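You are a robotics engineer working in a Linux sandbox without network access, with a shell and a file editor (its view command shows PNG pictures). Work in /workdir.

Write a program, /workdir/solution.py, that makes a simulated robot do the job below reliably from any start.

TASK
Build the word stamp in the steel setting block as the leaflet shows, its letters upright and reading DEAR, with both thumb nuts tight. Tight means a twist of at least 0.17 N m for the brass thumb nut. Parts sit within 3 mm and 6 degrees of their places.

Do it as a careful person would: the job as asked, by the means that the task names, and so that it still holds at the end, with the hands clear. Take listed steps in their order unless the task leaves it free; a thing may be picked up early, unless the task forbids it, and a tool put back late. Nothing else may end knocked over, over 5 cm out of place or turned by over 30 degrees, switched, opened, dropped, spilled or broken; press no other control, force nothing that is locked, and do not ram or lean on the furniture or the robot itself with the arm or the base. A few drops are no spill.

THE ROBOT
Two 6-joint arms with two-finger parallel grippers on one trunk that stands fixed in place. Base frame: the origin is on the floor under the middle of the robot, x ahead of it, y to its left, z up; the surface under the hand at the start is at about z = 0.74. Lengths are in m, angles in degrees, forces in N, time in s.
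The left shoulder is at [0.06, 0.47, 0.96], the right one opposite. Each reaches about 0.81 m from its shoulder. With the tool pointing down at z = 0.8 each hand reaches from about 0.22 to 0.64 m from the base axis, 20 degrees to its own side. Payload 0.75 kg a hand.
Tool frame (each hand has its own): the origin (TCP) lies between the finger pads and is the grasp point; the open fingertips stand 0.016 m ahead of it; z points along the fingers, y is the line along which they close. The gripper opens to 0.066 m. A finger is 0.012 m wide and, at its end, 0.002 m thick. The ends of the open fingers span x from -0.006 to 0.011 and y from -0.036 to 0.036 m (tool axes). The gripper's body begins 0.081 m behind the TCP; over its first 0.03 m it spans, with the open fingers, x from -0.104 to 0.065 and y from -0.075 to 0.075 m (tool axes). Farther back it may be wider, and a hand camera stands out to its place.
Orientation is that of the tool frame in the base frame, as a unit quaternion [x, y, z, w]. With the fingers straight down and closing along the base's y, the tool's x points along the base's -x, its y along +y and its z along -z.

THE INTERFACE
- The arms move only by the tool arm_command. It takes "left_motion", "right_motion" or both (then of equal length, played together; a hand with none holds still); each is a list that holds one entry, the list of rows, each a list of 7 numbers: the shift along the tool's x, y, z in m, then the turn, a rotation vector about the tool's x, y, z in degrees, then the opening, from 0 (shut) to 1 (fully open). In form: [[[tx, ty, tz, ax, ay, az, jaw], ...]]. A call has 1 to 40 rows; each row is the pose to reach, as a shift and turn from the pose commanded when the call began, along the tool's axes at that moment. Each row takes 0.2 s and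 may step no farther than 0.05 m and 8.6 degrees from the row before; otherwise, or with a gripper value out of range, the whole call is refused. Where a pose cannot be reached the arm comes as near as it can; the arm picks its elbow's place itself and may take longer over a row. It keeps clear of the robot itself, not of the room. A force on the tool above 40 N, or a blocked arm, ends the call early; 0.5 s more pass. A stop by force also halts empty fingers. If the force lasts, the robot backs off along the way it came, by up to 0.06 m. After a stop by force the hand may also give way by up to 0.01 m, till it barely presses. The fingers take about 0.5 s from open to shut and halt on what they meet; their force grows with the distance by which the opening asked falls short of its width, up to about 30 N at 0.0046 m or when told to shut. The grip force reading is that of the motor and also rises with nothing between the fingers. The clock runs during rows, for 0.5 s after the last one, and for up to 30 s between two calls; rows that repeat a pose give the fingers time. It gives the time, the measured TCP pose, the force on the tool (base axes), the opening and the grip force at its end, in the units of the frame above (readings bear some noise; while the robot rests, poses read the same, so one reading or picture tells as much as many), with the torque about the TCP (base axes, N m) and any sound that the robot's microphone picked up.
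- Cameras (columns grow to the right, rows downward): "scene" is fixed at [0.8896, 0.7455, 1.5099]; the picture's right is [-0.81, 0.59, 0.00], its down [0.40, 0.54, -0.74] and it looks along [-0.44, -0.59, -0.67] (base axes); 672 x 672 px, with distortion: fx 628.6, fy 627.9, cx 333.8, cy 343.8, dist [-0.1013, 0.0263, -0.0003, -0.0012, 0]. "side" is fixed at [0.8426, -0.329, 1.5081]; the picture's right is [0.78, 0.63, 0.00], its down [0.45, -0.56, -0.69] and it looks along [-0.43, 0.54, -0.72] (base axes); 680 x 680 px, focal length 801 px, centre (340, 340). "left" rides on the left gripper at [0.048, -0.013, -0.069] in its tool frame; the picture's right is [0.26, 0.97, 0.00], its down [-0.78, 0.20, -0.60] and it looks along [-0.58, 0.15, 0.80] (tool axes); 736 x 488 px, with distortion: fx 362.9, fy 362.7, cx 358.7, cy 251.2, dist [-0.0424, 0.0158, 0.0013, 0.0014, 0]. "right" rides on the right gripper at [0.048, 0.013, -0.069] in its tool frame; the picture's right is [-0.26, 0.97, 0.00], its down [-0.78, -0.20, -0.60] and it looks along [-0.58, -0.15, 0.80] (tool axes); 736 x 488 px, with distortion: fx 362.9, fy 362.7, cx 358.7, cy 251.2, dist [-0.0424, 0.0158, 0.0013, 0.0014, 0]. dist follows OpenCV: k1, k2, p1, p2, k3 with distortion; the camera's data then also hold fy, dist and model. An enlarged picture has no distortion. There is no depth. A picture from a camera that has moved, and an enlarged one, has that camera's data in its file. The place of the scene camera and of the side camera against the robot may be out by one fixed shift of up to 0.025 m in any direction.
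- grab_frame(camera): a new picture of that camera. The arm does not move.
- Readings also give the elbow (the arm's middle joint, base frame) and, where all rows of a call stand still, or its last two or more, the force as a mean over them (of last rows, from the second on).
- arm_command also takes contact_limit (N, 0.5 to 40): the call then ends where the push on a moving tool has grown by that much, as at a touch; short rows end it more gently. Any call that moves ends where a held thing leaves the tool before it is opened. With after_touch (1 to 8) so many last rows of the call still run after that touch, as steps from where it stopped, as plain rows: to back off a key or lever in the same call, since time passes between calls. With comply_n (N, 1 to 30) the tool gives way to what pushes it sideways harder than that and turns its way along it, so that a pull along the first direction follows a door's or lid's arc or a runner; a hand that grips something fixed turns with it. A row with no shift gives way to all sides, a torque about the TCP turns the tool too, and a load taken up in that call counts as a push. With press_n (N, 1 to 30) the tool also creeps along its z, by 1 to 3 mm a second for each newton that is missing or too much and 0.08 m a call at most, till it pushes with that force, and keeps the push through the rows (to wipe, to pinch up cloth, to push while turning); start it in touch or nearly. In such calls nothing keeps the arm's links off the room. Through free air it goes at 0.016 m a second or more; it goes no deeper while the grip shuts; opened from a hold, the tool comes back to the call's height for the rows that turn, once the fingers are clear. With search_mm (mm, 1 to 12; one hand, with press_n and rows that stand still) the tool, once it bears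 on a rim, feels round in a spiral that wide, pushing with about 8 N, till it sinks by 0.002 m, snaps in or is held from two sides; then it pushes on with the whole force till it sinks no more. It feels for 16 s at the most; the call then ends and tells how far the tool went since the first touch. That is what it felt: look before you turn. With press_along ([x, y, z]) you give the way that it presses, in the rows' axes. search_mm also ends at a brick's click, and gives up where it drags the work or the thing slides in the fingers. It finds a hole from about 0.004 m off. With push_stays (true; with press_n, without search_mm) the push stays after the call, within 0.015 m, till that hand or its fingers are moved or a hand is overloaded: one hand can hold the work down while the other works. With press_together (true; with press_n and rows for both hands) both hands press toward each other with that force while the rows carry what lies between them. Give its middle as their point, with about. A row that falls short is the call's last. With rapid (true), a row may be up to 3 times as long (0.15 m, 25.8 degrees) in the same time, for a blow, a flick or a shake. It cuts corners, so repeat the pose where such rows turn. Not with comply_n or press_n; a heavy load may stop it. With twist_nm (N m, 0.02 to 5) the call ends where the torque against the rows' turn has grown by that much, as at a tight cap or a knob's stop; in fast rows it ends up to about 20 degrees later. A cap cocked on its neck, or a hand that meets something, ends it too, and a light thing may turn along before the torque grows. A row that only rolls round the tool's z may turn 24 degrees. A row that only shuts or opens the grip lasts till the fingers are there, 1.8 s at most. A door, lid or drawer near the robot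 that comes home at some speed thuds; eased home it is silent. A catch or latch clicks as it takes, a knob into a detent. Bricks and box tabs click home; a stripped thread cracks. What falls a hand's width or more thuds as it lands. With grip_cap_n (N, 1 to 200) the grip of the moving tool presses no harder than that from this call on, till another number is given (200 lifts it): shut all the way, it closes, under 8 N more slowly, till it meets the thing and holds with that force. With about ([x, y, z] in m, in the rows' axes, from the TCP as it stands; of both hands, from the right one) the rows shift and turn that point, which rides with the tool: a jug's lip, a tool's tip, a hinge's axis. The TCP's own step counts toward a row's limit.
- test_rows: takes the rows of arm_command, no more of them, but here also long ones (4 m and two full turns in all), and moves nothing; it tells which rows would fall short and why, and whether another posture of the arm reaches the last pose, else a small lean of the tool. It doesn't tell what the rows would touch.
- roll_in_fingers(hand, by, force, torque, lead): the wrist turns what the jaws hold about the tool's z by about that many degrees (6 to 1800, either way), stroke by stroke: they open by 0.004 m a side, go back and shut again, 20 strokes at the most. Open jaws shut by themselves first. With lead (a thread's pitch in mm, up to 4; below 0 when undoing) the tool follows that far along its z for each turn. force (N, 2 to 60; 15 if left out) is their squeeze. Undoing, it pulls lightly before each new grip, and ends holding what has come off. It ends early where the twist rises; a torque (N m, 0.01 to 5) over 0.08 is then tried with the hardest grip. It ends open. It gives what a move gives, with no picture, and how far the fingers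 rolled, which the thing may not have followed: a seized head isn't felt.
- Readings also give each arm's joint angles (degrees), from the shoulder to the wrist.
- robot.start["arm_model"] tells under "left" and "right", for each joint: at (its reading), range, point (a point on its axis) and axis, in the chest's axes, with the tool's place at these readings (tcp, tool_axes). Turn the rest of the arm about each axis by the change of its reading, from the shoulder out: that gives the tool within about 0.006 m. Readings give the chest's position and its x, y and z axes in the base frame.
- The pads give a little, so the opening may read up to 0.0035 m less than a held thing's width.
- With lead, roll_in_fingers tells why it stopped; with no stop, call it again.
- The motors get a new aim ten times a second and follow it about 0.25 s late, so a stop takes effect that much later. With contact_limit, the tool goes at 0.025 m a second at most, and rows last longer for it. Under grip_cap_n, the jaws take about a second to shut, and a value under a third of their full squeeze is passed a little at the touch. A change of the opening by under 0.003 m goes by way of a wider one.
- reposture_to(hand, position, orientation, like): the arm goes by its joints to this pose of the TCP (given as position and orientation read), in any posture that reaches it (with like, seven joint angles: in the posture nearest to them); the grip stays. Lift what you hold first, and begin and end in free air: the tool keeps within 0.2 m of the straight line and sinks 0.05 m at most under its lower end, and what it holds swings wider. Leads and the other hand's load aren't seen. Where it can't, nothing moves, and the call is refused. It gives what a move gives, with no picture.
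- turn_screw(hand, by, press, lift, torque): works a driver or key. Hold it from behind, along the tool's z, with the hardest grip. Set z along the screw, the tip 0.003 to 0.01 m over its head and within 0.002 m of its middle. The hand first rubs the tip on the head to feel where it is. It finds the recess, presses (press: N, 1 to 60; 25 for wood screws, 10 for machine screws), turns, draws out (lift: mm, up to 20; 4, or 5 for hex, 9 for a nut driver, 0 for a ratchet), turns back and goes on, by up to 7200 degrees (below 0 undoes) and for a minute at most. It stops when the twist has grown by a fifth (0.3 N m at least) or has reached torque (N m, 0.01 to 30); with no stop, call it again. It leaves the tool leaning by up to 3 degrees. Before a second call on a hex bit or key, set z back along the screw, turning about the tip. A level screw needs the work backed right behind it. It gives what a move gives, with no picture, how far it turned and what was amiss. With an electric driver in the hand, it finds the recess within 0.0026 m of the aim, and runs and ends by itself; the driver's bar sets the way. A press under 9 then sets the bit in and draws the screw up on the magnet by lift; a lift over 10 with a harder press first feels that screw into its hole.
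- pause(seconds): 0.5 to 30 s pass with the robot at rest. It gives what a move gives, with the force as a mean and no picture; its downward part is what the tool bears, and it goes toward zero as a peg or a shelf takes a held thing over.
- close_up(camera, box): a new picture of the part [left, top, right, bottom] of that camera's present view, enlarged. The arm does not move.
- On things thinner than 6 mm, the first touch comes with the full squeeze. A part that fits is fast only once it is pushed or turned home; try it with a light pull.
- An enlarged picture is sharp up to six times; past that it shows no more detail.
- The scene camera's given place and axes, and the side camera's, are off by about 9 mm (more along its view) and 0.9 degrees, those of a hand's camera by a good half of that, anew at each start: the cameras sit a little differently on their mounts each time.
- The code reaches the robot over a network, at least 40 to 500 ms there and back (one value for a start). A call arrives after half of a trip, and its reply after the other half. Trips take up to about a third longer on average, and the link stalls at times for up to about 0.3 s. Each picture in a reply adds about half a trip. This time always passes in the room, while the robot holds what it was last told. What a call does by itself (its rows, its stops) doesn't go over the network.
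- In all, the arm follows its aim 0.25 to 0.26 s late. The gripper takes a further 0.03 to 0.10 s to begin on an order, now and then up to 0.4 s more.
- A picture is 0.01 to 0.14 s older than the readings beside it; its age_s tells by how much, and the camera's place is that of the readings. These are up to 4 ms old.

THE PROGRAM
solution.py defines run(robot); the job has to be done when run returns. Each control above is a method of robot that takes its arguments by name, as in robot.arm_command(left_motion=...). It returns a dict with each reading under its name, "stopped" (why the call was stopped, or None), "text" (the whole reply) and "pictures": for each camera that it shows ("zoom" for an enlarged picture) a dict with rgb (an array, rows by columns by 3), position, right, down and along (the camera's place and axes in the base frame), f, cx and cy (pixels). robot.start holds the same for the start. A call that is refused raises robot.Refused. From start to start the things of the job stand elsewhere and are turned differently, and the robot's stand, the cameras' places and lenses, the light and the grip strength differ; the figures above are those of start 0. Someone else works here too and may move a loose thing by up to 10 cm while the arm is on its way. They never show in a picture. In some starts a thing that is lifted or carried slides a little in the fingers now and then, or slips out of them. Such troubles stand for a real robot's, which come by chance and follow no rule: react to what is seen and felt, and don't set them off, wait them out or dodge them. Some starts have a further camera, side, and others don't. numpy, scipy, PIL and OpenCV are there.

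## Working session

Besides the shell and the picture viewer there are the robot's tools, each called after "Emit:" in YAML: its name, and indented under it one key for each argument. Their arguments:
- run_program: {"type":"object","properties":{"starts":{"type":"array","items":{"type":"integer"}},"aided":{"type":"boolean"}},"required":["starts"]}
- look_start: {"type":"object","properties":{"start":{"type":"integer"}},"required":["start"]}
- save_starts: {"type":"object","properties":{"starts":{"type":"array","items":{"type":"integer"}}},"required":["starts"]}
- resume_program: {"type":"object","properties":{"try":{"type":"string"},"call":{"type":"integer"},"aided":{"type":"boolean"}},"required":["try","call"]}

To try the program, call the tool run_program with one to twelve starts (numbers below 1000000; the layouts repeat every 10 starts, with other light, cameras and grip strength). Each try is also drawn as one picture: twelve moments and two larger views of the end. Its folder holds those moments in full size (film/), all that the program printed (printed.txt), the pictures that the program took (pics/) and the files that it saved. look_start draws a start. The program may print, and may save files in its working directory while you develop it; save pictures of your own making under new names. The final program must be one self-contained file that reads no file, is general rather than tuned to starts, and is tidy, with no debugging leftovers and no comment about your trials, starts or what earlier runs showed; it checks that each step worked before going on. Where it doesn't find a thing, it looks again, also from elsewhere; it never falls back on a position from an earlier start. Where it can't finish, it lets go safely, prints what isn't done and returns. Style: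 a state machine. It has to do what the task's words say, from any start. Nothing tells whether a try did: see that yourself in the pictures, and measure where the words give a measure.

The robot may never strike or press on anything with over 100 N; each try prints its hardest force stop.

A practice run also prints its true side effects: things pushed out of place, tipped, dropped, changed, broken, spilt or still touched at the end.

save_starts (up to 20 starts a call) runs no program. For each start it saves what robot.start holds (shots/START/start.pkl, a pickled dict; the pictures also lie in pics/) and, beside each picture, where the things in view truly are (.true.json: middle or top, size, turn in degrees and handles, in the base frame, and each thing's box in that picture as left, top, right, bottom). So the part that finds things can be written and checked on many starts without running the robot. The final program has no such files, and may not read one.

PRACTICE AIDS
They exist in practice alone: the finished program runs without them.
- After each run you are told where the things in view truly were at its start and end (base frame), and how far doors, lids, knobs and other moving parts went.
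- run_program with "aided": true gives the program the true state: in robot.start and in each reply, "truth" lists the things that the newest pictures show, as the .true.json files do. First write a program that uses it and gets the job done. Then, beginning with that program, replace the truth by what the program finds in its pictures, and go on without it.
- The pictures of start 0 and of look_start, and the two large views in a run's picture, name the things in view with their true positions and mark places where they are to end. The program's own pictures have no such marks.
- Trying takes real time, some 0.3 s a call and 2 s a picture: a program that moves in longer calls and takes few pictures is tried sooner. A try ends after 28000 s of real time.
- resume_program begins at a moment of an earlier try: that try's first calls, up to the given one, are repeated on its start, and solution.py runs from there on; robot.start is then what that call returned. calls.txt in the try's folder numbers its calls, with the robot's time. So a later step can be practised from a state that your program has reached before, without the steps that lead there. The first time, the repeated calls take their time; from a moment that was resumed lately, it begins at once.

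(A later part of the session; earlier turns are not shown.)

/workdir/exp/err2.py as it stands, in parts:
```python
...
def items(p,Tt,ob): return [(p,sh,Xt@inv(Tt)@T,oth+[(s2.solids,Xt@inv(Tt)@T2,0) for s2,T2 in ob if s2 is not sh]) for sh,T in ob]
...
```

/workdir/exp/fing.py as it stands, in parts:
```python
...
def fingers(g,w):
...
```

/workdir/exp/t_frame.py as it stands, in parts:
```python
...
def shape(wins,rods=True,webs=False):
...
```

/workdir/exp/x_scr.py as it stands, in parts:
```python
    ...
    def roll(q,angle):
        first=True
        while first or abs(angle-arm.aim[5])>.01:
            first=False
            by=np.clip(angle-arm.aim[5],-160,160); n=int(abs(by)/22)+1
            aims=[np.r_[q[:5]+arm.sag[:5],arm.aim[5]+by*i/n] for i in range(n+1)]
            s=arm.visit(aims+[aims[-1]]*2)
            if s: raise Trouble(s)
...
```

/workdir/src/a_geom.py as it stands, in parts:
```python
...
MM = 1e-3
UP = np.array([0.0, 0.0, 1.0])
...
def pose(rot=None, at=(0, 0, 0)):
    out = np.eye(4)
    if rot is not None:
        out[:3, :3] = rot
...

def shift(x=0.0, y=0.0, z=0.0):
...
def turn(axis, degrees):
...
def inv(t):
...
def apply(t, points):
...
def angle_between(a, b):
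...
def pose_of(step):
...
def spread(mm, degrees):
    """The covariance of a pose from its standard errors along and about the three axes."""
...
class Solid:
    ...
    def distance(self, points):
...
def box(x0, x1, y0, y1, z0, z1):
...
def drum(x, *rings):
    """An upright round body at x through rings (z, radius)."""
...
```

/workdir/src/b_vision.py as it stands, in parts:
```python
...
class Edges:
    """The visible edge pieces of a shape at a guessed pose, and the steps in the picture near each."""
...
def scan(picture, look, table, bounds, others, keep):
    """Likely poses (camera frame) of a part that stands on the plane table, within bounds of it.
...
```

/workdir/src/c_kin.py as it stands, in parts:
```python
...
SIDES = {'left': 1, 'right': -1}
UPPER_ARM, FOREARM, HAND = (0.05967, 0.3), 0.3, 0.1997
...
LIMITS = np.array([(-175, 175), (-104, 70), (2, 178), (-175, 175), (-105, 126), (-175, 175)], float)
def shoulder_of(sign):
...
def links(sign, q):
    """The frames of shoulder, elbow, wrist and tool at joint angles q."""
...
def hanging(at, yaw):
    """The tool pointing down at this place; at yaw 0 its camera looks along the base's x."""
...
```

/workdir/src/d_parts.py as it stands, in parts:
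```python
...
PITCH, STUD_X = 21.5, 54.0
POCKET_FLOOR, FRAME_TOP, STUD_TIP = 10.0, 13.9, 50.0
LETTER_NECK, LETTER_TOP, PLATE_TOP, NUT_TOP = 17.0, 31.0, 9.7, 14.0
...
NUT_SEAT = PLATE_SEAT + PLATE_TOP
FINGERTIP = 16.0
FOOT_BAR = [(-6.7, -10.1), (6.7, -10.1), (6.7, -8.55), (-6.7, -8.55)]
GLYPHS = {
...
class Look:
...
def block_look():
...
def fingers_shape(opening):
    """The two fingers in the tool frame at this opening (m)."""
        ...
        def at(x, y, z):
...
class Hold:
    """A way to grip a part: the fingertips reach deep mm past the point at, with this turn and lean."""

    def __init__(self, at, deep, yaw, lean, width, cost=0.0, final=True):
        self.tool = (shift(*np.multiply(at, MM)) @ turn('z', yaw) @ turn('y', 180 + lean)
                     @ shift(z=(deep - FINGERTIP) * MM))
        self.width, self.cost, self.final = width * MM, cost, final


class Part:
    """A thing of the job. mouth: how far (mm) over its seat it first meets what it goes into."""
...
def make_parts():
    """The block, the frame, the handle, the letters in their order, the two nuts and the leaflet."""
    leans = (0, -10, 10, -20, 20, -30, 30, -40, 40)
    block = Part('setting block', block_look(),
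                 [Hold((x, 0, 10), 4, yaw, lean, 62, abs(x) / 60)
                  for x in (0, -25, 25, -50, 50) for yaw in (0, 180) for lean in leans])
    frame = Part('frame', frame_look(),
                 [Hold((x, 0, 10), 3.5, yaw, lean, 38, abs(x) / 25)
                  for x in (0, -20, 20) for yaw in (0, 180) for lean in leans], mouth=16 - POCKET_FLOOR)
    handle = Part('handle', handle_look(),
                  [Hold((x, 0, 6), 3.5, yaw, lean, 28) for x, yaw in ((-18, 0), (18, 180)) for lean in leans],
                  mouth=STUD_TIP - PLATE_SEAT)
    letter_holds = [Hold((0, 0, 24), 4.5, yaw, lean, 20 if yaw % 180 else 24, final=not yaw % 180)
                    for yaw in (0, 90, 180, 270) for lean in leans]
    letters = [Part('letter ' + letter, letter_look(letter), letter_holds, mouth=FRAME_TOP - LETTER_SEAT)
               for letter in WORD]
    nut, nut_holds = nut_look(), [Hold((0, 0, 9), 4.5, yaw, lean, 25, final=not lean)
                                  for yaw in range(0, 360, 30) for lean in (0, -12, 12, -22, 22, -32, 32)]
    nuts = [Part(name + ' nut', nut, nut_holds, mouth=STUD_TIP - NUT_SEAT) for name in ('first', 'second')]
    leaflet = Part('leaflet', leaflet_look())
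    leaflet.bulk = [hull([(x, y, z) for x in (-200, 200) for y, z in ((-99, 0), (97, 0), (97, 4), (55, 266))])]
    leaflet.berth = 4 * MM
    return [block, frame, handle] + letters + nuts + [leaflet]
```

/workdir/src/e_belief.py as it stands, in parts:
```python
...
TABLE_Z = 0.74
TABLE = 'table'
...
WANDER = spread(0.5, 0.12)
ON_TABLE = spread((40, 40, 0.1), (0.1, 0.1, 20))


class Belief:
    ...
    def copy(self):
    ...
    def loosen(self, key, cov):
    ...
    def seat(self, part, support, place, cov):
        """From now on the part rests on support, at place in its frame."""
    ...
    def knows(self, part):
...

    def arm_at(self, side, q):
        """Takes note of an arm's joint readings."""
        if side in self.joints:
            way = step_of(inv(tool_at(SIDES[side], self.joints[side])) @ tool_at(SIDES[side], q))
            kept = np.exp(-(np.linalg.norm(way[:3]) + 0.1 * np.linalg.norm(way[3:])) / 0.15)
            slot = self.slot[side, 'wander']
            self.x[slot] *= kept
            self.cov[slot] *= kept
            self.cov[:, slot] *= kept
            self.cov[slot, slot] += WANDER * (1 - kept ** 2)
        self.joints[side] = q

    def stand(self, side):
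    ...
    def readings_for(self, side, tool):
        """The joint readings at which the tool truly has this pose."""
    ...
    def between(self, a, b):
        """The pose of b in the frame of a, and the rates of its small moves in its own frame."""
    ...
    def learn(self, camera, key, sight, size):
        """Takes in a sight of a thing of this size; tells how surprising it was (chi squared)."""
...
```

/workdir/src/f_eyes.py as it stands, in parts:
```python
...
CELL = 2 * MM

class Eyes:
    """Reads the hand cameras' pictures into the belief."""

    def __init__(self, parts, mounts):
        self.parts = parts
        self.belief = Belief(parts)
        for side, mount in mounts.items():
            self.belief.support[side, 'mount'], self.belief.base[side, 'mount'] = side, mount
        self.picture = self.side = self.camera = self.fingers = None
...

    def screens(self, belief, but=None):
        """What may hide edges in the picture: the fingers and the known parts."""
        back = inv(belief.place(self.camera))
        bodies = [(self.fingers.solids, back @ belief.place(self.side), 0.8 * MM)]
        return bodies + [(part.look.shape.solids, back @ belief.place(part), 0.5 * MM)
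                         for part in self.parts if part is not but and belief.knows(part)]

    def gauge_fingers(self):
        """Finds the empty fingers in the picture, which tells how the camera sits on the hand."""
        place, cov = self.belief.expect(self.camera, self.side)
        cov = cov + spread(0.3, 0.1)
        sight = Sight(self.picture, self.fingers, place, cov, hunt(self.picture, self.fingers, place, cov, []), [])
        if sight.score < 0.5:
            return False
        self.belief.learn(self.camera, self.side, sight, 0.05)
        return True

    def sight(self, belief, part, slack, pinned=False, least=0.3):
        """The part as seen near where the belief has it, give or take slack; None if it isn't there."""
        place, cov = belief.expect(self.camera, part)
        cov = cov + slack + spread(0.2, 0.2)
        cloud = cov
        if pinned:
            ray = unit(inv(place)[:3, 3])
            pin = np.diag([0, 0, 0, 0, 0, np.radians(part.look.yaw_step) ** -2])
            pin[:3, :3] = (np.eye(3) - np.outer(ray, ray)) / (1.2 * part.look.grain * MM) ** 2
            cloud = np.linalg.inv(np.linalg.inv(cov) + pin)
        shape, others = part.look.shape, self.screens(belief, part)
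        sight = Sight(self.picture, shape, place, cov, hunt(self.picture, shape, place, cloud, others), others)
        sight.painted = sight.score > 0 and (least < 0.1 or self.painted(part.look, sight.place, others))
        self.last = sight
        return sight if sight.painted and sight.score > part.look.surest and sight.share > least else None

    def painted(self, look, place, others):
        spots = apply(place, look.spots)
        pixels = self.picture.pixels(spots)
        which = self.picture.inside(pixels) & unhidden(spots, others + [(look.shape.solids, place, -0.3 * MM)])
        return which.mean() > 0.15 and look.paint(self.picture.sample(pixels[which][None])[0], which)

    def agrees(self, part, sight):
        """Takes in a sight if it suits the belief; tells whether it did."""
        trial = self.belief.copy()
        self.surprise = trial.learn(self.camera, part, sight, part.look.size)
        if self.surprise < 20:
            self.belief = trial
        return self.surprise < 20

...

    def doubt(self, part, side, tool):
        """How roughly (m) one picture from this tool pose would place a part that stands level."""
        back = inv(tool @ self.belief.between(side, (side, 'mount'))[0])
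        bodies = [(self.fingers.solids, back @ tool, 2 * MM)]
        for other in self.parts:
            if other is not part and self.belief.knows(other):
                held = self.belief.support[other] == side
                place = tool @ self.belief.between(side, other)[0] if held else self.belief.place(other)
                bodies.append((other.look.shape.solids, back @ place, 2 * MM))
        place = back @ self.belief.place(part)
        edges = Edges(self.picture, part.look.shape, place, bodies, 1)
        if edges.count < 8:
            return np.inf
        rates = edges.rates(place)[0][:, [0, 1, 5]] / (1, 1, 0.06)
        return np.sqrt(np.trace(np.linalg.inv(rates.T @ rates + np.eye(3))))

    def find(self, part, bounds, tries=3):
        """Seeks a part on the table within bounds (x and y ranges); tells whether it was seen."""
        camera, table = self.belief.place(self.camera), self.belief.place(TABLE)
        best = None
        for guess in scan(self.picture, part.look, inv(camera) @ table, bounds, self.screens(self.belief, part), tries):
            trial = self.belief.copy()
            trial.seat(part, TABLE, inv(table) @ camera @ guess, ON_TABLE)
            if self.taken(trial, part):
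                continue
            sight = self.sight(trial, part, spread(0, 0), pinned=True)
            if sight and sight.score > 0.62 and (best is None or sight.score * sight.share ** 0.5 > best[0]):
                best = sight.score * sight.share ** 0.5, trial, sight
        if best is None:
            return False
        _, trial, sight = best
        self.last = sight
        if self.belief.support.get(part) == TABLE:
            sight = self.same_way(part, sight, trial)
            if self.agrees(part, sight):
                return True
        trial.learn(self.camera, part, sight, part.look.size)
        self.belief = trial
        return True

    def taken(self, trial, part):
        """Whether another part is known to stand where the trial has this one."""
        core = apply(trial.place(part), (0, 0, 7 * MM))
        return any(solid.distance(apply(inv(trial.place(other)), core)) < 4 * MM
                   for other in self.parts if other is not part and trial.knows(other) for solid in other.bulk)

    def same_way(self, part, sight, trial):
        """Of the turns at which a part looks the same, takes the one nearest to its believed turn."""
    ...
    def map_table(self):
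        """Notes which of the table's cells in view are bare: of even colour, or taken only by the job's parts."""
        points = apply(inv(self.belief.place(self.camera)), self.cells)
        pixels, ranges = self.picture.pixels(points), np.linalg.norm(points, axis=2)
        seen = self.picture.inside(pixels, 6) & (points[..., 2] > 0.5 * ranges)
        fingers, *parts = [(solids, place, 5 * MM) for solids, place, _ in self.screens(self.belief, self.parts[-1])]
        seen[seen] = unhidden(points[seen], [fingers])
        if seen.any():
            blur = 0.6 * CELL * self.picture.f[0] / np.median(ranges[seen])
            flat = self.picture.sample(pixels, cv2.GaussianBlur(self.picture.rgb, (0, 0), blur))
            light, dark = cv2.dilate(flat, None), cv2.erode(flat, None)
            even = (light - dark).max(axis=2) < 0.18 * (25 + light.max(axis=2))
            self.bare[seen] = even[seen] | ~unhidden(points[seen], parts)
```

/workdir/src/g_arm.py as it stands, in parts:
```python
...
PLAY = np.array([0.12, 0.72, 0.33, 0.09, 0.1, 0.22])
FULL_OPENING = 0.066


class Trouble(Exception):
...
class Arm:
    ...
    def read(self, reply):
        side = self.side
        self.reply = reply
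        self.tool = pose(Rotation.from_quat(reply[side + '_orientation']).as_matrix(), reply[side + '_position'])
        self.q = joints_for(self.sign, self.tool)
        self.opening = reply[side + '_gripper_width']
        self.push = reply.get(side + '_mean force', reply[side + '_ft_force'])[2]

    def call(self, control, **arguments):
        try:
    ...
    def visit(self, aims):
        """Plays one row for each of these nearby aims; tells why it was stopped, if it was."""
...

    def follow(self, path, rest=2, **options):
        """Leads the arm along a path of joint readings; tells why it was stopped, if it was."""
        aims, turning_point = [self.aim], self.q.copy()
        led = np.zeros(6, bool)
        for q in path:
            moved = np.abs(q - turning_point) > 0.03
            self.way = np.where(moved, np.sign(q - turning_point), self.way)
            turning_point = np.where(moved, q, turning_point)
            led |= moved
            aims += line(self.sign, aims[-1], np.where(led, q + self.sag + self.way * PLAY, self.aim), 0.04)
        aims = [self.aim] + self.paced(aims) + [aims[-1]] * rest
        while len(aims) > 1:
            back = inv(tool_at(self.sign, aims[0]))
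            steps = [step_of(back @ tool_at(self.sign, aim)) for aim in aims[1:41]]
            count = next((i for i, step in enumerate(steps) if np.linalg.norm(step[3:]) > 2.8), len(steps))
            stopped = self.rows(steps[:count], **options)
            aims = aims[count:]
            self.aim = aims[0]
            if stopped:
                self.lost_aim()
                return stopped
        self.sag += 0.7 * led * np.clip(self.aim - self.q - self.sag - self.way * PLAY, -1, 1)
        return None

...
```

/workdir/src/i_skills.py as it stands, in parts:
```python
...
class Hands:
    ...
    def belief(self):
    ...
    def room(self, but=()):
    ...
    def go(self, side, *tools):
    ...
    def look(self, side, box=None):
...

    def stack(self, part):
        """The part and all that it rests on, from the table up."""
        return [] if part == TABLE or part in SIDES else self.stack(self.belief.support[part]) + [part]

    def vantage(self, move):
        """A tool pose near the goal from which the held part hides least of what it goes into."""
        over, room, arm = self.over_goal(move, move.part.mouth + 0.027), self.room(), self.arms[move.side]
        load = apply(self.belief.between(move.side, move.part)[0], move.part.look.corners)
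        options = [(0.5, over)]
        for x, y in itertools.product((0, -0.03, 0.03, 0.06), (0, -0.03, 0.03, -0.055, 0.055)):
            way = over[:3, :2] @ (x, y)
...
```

View /tmp/m.png

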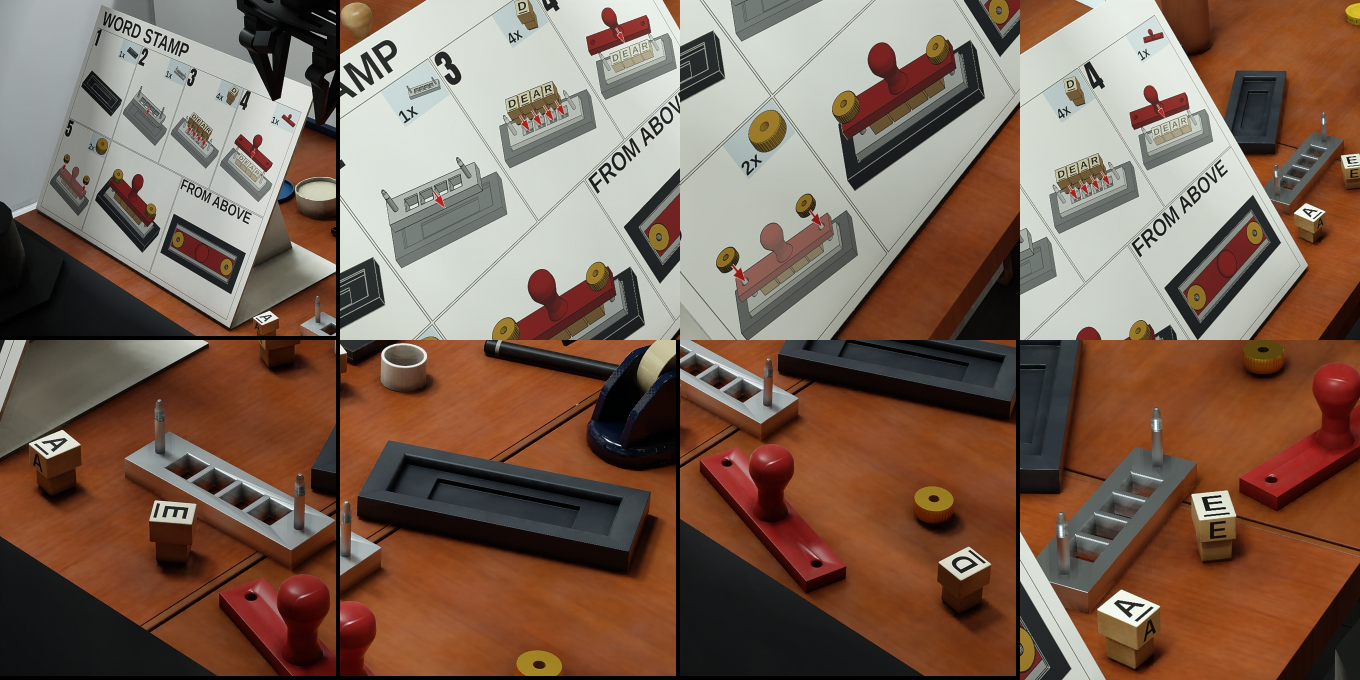

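```bash
cd /workdir && cp -r src /tmp/src_before_028 && python - <<'E'
import re
def sub(f,a,b,n=1):
    s=open(f).read(); assert s.count(a)>=1,(f,a); open(f,'w').write(s.replace(a,b) if n==0 else s.replace(a,b,n))
# ---- parts
sub('src/d_parts.py','''    """A way to grip a part: the fingertips reach deep mm past the point at, with this turn and lean."""

    def __init__(self, at, deep, yaw, lean, width, cost=0.0, final=True):
        self.tool = (shift(*np.multiply(at, MM)) @ turn('z', yaw) @ turn('y', 180 + lean)
                     @ shift(z=(deep - FINGERTIP) * MM))''','''    """A way to grip a part: the fingertips reach deep mm past the point at, with this turn and lean.

    Only a final hold will do for putting the part into its seat.
    """

    def __init__(self, at, deep, yaw, lean, width, cost=0.0, final=True):
        self.tool = (shift(*np.multiply(at, MM)) @ turn('z', yaw) @ turn('y', 180 + lean)
                     @ shift(-1.2 * MM, 0, (deep - FINGERTIP) * MM))''')
sub('src/d_parts.py','''    block = Part('setting block', block_look(),
                 [Hold((x, 0, 10), 4, yaw, lean, 62, abs(x) / 60)
                  for x in (0, -25, 25, -50, 50) for yaw in (0, 180) for lean in leans])
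''','''    block = Part('setting block', block_look())
''')
sub('src/d_parts.py',"FINGERTIP = 16.0\n","NUT_WIDTH, THREAD_PITCH, THREAD_LENGTH = 25.0, 1.0, 6.0\nFINGERTIP = 16.0\n")
sub('src/d_parts.py',"[Hold((0, 0, 9), 4.5, yaw, lean, 25, final=not lean)","[Hold((0, 0, 9), 4, yaw, lean, NUT_WIDTH, final=not lean)")
# ---- belief
sub('src/e_belief.py','''    def arm_at(self''','''    def stack(self, part):
        """The part and all that it rests on, from the table up."""
        return self.stack(self.support[part]) + [part] if part in self.support else []

    def nudge(self, part, place, cov):
        """The part has been moved to this pose in the base frame, give or take cov."""
        self.base[part] = inv(self.place(self.support[part])) @ place @ inv(pose_of(self.x[self.slot[part]]))
        self.loosen(part, cov)

    def arm_at(self''')
sub('src/e_belief.py',"ON_TABLE = spread((40, 40, 0.1), (0.1, 0.1, 20))\n","ON_TABLE, PERCHED = spread((40, 40, 0.1), (0.1, 0.1, 20)), spread((40, 40, 6), (8, 8, 20))\n")
# ---- eyes
s=open('src/f_eyes.py').read()
a=s.index('    def screens('); b=s.index('    def gauge_fingers')
s=s[:a]+'''    def screens(self, belief, but=()):
        """What may hide edges in the picture: the fingers and the known parts."""
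        back = inv(belief.place(self.camera))
        bodies = [(self.fingers.solids, back @ belief.place(self.side), 0.8 * MM)]
        return bodies + [(part.look.shape.solids, back @ belief.place(part), 0.5 * MM)
                         for part in self.parts if part not in but and belief.knows(part)]

    def riders(self, part):
        """The part and all that rests on it."""
        return [part] + [other for other in self.parts if part in self.belief.stack(other)[:-1]]

'''+s[b:]
s=s.replace("shape, others = part.look.shape, self.screens(belief, part)","shape, others = part.look.shape, self.screens(belief, [part])")
a=s.index('        sight.painted = '); b=s.index('    def painted')
s=s[:a]+'''        if sight.score < part.look.surest or sight.share < least:
            return None
        plain = not pinned and (sight.score > 0.8 or belief.support[part] != TABLE)
        return sight if plain or self.painted(part.look, sight.place, others) else None

'''+s[b:]
s=s.replace('''        self.surprise = trial.learn(self.camera, part, sight, part.look.size)
        if self.surprise < 20:
            self.belief = trial
        return self.surprise < 20''','''        suits = trial.learn(self.camera, part, sight, part.look.size) < 20
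        if suits:
            self.belief = trial
        return suits''')
s=s.replace('''    def doubt(self''','''    def in_view(self, part):
        """Whether most of the part would show in the picture, were it where it is believed to be."""
        edges = Edges(self.picture, part.look.shape, self.belief.between(self.camera, part)[0],
                      self.screens(self.belief, [part]), 1)
        return edges.count > 0.8 * edges.possible

    def doubt(self''')
a=s.index('    def find('); b=s.index('    def taken')
s=s[:a]+'''    def find(self, part, bounds, tries=3, height=0.0, prior=ON_TABLE):
        """Seeks a part at this height over the table, within bounds (x and y ranges); tells whether it was seen."""
        camera, table = self.belief.place(self.camera), self.belief.place(TABLE)
        others, best = self.screens(self.belief, self.riders(part)), None
        for guess in scan(self.picture, part.look, inv(camera) @ table @ shift(z=height), bounds, others, tries):
            trial = self.belief.copy()
            trial.seat(part, TABLE, inv(table) @ camera @ guess, prior)
            if self.taken(trial, part):
                continue
            sight = self.sight(trial, part, spread(0, 0), pinned=True)
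            if sight and sight.score > 0.62 and (best is None or sight.score * sight.share ** 0.5 > best[0]):
                best = sight.score * sight.share ** 0.5, trial, sight
        if best is None:
            return False
        _, trial, sight = best
        if self.belief.support.get(part) == TABLE:
            sight = self.same_way(part, sight, trial)
            if self.agrees(part, sight):
                return True
        trial.learn(self.camera, part, sight, part.look.size)
        self.belief = trial
        return True

'''+s[b:]
s=s.replace('''                   for other in self.parts if other is not part and trial.knows(other) for solid in other.bulk)''','''                   for other in self.parts if other not in self.riders(part) and trial.knows(other)
                   for solid in other.bulk)''')
s=s.replace("self.screens(self.belief, self.parts[-1])]","self.screens(self.belief, self.parts[-1:])]")
s+='''
    def at_cells(self, grid, points):
        """The values of a grid over the table's cells under these points."""
        columns, rows = np.rint((points[:, :2] - self.cells[0, 0, :2]) / CELL).astype(int).T
        return grid[rows.clip(0, len(grid) - 1), columns.clip(0, grid.shape[1] - 1)]
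'''
s=s.replace('''class Eyes:''','''def around(at, radius):
    return (at[0] - radius, at[0] + radius), (at[1] - radius, at[1] + radius)


class Eyes:''')
open('src/f_eyes.py','w').write(s)
# ---- arm
sub('src/g_arm.py',"FULL_OPENING = 0.066\n","FULL_OPENING = 0.066\nROLL_STIFFNESS = 0.107\n")
sub('src/g_arm.py','''    def follow(self, path, rest=2, **options):
        """Leads the arm along a path of joint readings; tells why it was stopped, if it was."""''','''    def roll(self, q, angle):
        """Turns the last joint to angle with the others aimed at q. A roll shakes them free of their friction."""
        angles = np.linspace(self.aim[5], angle, int(abs(angle - self.aim[5]) / 22) + 2)
        aims = [np.r_[q[:5] + self.sag[:5], each] for each in angles]
        return self.visit(aims + aims[-1:] * 2)

    def twist(self):
        """How hard (N m) the hand turns clockwise, from how far its last joint lags."""
        return self.sign * (self.q[5] - self.aim[5]) * ROLL_STIFFNESS

    def follow(self, path, free=True):
        """Leads the arm along a path of joint readings; tells why it was stopped, if it was."""''')
sub('src/g_arm.py',"[aims[-1]] * rest","[aims[-1]] * 2")
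sub('src/g_arm.py',"self.rows(steps[:count], **options)","self.rows(steps[:count])")
sub('src/g_arm.py',"self.sag += 0.7 * led * np.clip(","self.sag += 0.7 * free * led * np.clip(")
sub('src/g_arm.py',"        self.push = reply.get(side + '_mean force', reply[side + '_ft_force'])[2]\n","        self.push = reply.get(side + '_mean force', reply[side + '_ft_force'])[2]\n        self.torque = -np.dot(reply[side + '_wrist_torque'], self.tool[:3, 2])\n")
E
cat > src/h_plan.py <<'E'


# ---------------------------------------------------------------- planning

REACH, EASY_REACH = 0.598, 0.585
CLUTTER_Z = TABLE_Z + 0.04
FAR_X, FAR_Z = 0.585, 0.935
PICK_GAP, LEAVE_GAP, STROKE_GAP = 6 * MM, 3 * MM, 4 * MM
RELAY_COST = 1.5
LONGEST_DRAW = 0.043


def skin(solid, spacing):
    """Points all over the surface of a convex body."""
    points = []
    for a, b, c in solid.points[ConvexHull(solid.points).simplices]:
        count = int(np.linalg.norm([b - a, c - b, a - c], axis=1).max() / spacing) + 1
        points += [a + ((b - a) * i + (c - a) * j) / count for i in range(count + 1) for j in range(count + 1 - i)]
    points = np.array(points)
    return np.vstack([solid.points, points[np.unique(np.round(points / spacing), axis=0, return_index=True)[1]]])


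FINGERS = np.vstack([skin(solid, spacing * MM) for solid, spacing in zip(fingers_shape(MM).solids, (5, 9, 5, 9))])
BULK = np.vstack([skin(solid, 16 * MM) for solid in (
    box(-34, 28, -75, 75, -111, -81), box(-27, 29, -55, 55, -81, -62), box(-115, -34, -28, 28, -150, -90),
    box(28, 72, -40, 40, -111, -58), drum(0, (-240, 40), (-111, 40)))])


class Move:
    """One piece of handling: a part, the hand and its hold, and the place on a support where it is to go."""

    def __init__(self, part, side, hold, support, place):
        self.part, self.side, self.hold, self.support, self.place = part, side, hold, support, place


class Room:
    """Tells where a hand may be, among the known things other than the ones left out."""

    def __init__(self, belief, parts, but=()):
        self.belief, self.bodies = belief, []
        for part in parts:
            if part not in but and belief.knows(part):
                back = inv(belief.place(part))
                self.bodies += [(solid, back, part.berth) for solid in part.bulk]

    def gap(self, points):
        """How far the points keep from the things; more than 0.03 m counts as far."""
        least, middle = 1.0, points.mean(axis=0)
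        radius = np.linalg.norm(points - middle, axis=1).max() + 0.03
        for solid, back, berth in self.bodies:
            if solid.distance(apply(back, middle)) < radius:
                local = apply(back, points)
                near = np.all((local > solid.low - 0.03) & (local < solid.high + 0.03), axis=1)
                if near.any():
                    least = min(least, solid.distance(local[near]).min() - berth)
        return least

    def stretch(self, side, tool):
        """How far the wrist is from the shoulder at this tool pose."""
        return np.linalg.norm(apply(tool, (0, 0, -HAND)) - apply(self.belief.stand(side), shoulder_of(SIDES[side])))

    def arm_cost(self, side, tool):
        """How awkward this tool pose is for the arm and the body of the hand; inf where it can't be."""
        far, bulk = self.stretch(side, tool), apply(tool, BULK)
        if far > REACH or bulk[:, 2].min() < CLUTTER_Z - 0.012:
            return np.inf
        q = self.belief.readings_for(side, tool)
        if np.any(q < LIMITS[:, 0] + 6) or np.any(q > LIMITS[:, 1] - 6) or q[4] < 15:
            return np.inf
        _, elbow, wrist, _ = links(SIDES[side], q)
        gap = min(self.gap(bulk), self.gap(np.linspace(elbow[:3, 3], wrist[:3, 3], 12) - 0.04 * UP))
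        if gap < 4 * MM:
            return np.inf
        beyond = max(0.0, bulk[bulk[:, 2] < FAR_Z, 0].max(initial=0) - FAR_X)
        return (100 * max(0.0, far - EASY_REACH) + 80 * max(0.0, 0.016 - gap) + (150 * beyond) ** 2
                + angle_between(tool[:3, 2], -UP) ** 2 / 800)

    def finger_gap(self, tool, opening):
        points = FINGERS.copy()
        points[:, 1] += np.sign(points[:, 1]) * opening / 2
        return self.gap(apply(tool, points))

    def cost(self, side, at, hold, gap):
        """How awkward it is to have a hold on a part at this pose, with the fingers gap away from it."""
        tool = at @ hold.tool
        cost = self.arm_cost(side, tool)
        if cost == np.inf:
            return cost
        free = self.finger_gap(shift(z=2.5 * MM) @ tool, min(hold.width + 2 * gap, FULL_OPENING))
        return np.inf if free < 0 else cost + 200 * max(0.0, 3 * MM - free)

    def passes(self, side, path, opening, load):
        """Whether the hand and its load (points in the tool frame) get along a path of joint readings."""
        for q in path:
            tool = self.belief.tool(side, q)
            bulk = apply(tool, BULK)
            if self.gap(bulk) < 4 * MM or self.finger_gap(tool, opening) < 8 * MM:
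                return False
            if np.any((bulk[:, 0] > FAR_X + 0.015) & (bulk[:, 2] < FAR_Z)):
                return False
            if len(load) and self.gap(apply(tool, load)) < 8 * MM:
                return False
        return True

    def sector(self, side, tool):
        """The last joint's angles at which a clockwise stroke through this tool pose may begin and end."""
        q, ends = self.belief.readings_for(side, tool), []
        for step in (10 * SIDES[side], -10 * SIDES[side]):
            angle = q[5]
            while abs(angle + step) < 163 and self.arm_cost(side, self.belief.tool(side, np.r_[q[:5], angle + step])) < 4:
                angle += step
            ends.append(angle)
        return ends


def cheapest(options):
    """Of options (cost, ...) the possible ones, the cheapest first."""
    return sorted((option for option in options if option[0] < np.inf), key=lambda option: option[0])


def cheapest_at(room, options, at, gap):
    """The cheapest of options (cost, side, hold) once the part stands at this pose."""
    best = np.inf, None, None
    for cost, side, hold in options[:40]:
        if cost < best[0]:
            best = min(best, (cost + room.cost(side, at, hold, gap), side, hold), key=lambda option: option[0])
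    return best


def holds_on(room, part):
    """The ways (cost, side, hold) to take a part where it stands, the cheapest first."""
    place = room.belief.place(part)
    return cheapest((hold.cost + room.cost(side, place, hold, PICK_GAP), side, hold)
                    for side, hold in itertools.product(SIDES, part.holds))


def plan_move(room, part, picks, support, seats, spots):
    """The next move that brings a part to one of its seats on support, or to a spot from where it can go on."""
    under = room.belief.place(support)
    ends = {(side, hold): min(((room.cost(side, under @ seat, hold, LEAVE_GAP), seat) for seat in seats),
                              key=lambda option: option[0])
            for side, hold in itertools.product(SIDES, part.holds) if hold.final}
    best, move = np.inf, None
    for cost, side, hold in picks:
        if hold.final and cost + ends[side, hold][0] < best:
            best, move = cost + ends[side, hold][0], Move(part, side, hold, support, ends[side, hold][1])
    lasts = cheapest((hold.cost + cost, side, hold) for (side, hold), (cost, _) in ends.items())
    if not picks or not lasts:
        return None
    for spot in spots:
        if RELAY_COST + picks[0][0] + lasts[0][0] > best - 0.05:
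            break
        cost, side, hold = cheapest_at(room, picks, spot, LEAVE_GAP)
        if RELAY_COST + cost + lasts[0][0] < best:
            cost += RELAY_COST + cheapest_at(room, lasts, spot, PICK_GAP)[0]
            if cost < best:
                best, move = cost, Move(part, side, hold, TABLE, inv(room.belief.place(TABLE)) @ spot)
    return move


def plan_screwing(room, nut, frame, seat):
    """The hand and hold that give the longest strokes on a nut that is on its stud."""
    place, options = room.belief.place(frame) @ seat, []
    for side, hold in itertools.product(SIDES, nut.holds):
        cost = room.cost(side, place, hold, PICK_GAP) if hold.final else np.inf
        if cost < 4:
            options.append((cost + 300 / (np.ptp(room.sector(side, place @ hold.tool)) + 10), side, hold))
    return next((Move(nut, side, hold, frame, seat) for _, side, hold in cheapest(options)), None)


def overreach(room, block):
    """With the block at this pose, by how much the farther stud lies beyond the easy reach of both hands."""
    top = (POCKET_FLOOR + NUT_SEAT + FINGERTIP + NUT_TOP / 2) * MM
    tools = [hanging(apply(block, (end * STUD_X * MM, 0, top)), 0) for end in (-1, 1)]
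    return max(min(room.stretch(side, tool) for side in SIDES) for tool in tools) - EASY_REACH


def plan_draw(eyes, room, block):
    """The shortest shift over the bare table that brings the block's studs within reach, or None."""
    place, options = room.belief.place(block), []
    rim = apply(place, [np.add(a, share * np.subtract(b, a)) * MM
                        for a, b in rectangle(160, 62, 8) for share in np.linspace(0, 1, 20)])
    for yaw in np.radians(np.arange(90, 271, 7.5)):
        heading = np.array([np.cos(yaw), np.sin(yaw), 0])
        for length in np.arange(0.008, 0.12, 0.002):
            left = overreach(room, shift(*length * heading) @ place)
            if left < -1.5 * MM or (length > LONGEST_DRAW - MM and left < 4 * MM):
                swept = np.vstack([rim + heading * way for way in np.linspace(4 * MM, length + 4 * MM, 8)])
                if room.gap(swept) > 3 * MM:
                    options.append((length + 0.1 * np.mean(~eyes.at_cells(eyes.bare, swept)), length * heading))
                break
    return next((way for _, way in cheapest(options)), None)


def free_spots(eyes, room, part):
    """Poses on the bare table, in reach of both hands where possible, at which the part has room."""
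    space = cv2.distanceTransform(np.pad(eyes.bare, 1).astype(np.uint8), cv2.DIST_L2, 5)[1:-1, 1:-1] * CELL
    length, width = np.ptp(part.look.corners[:, :2], axis=0)
    spine = np.linspace(-1, 1, 7)[:, None] * (max(length - width, 0) / 2, 0, 0)
    xs, ys = np.meshgrid(np.arange(0.28, 0.5, 0.02), np.arange(-0.12, 0.3, 0.02))
    places = sorted(zip(xs.ravel(), ys.ravel()), key=lambda at: np.hypot(at[0] - 0.33, at[1]))
    table, taken = room.belief.place(TABLE)[2, 3], []
    for x, y in places:
        if len(taken) >= 12 or any(np.hypot(x - a, y - b) < 0.03 for a, b in taken):
            continue
        for yaw in np.arange(0, max(part.look.period, 90), 30):
            spot = shift(x, y, table) @ turn('z', yaw)
            if (eyes.at_cells(space, apply(spot, spine)).min() > width / 2 + 0.012
                    and room.gap(apply(spot, np.vstack([part.look.corners, spine]))) > 0.015):
                taken += [(x, y)] * ((x, y) not in taken)
                yield spot
E
```

```text
(no output)
```

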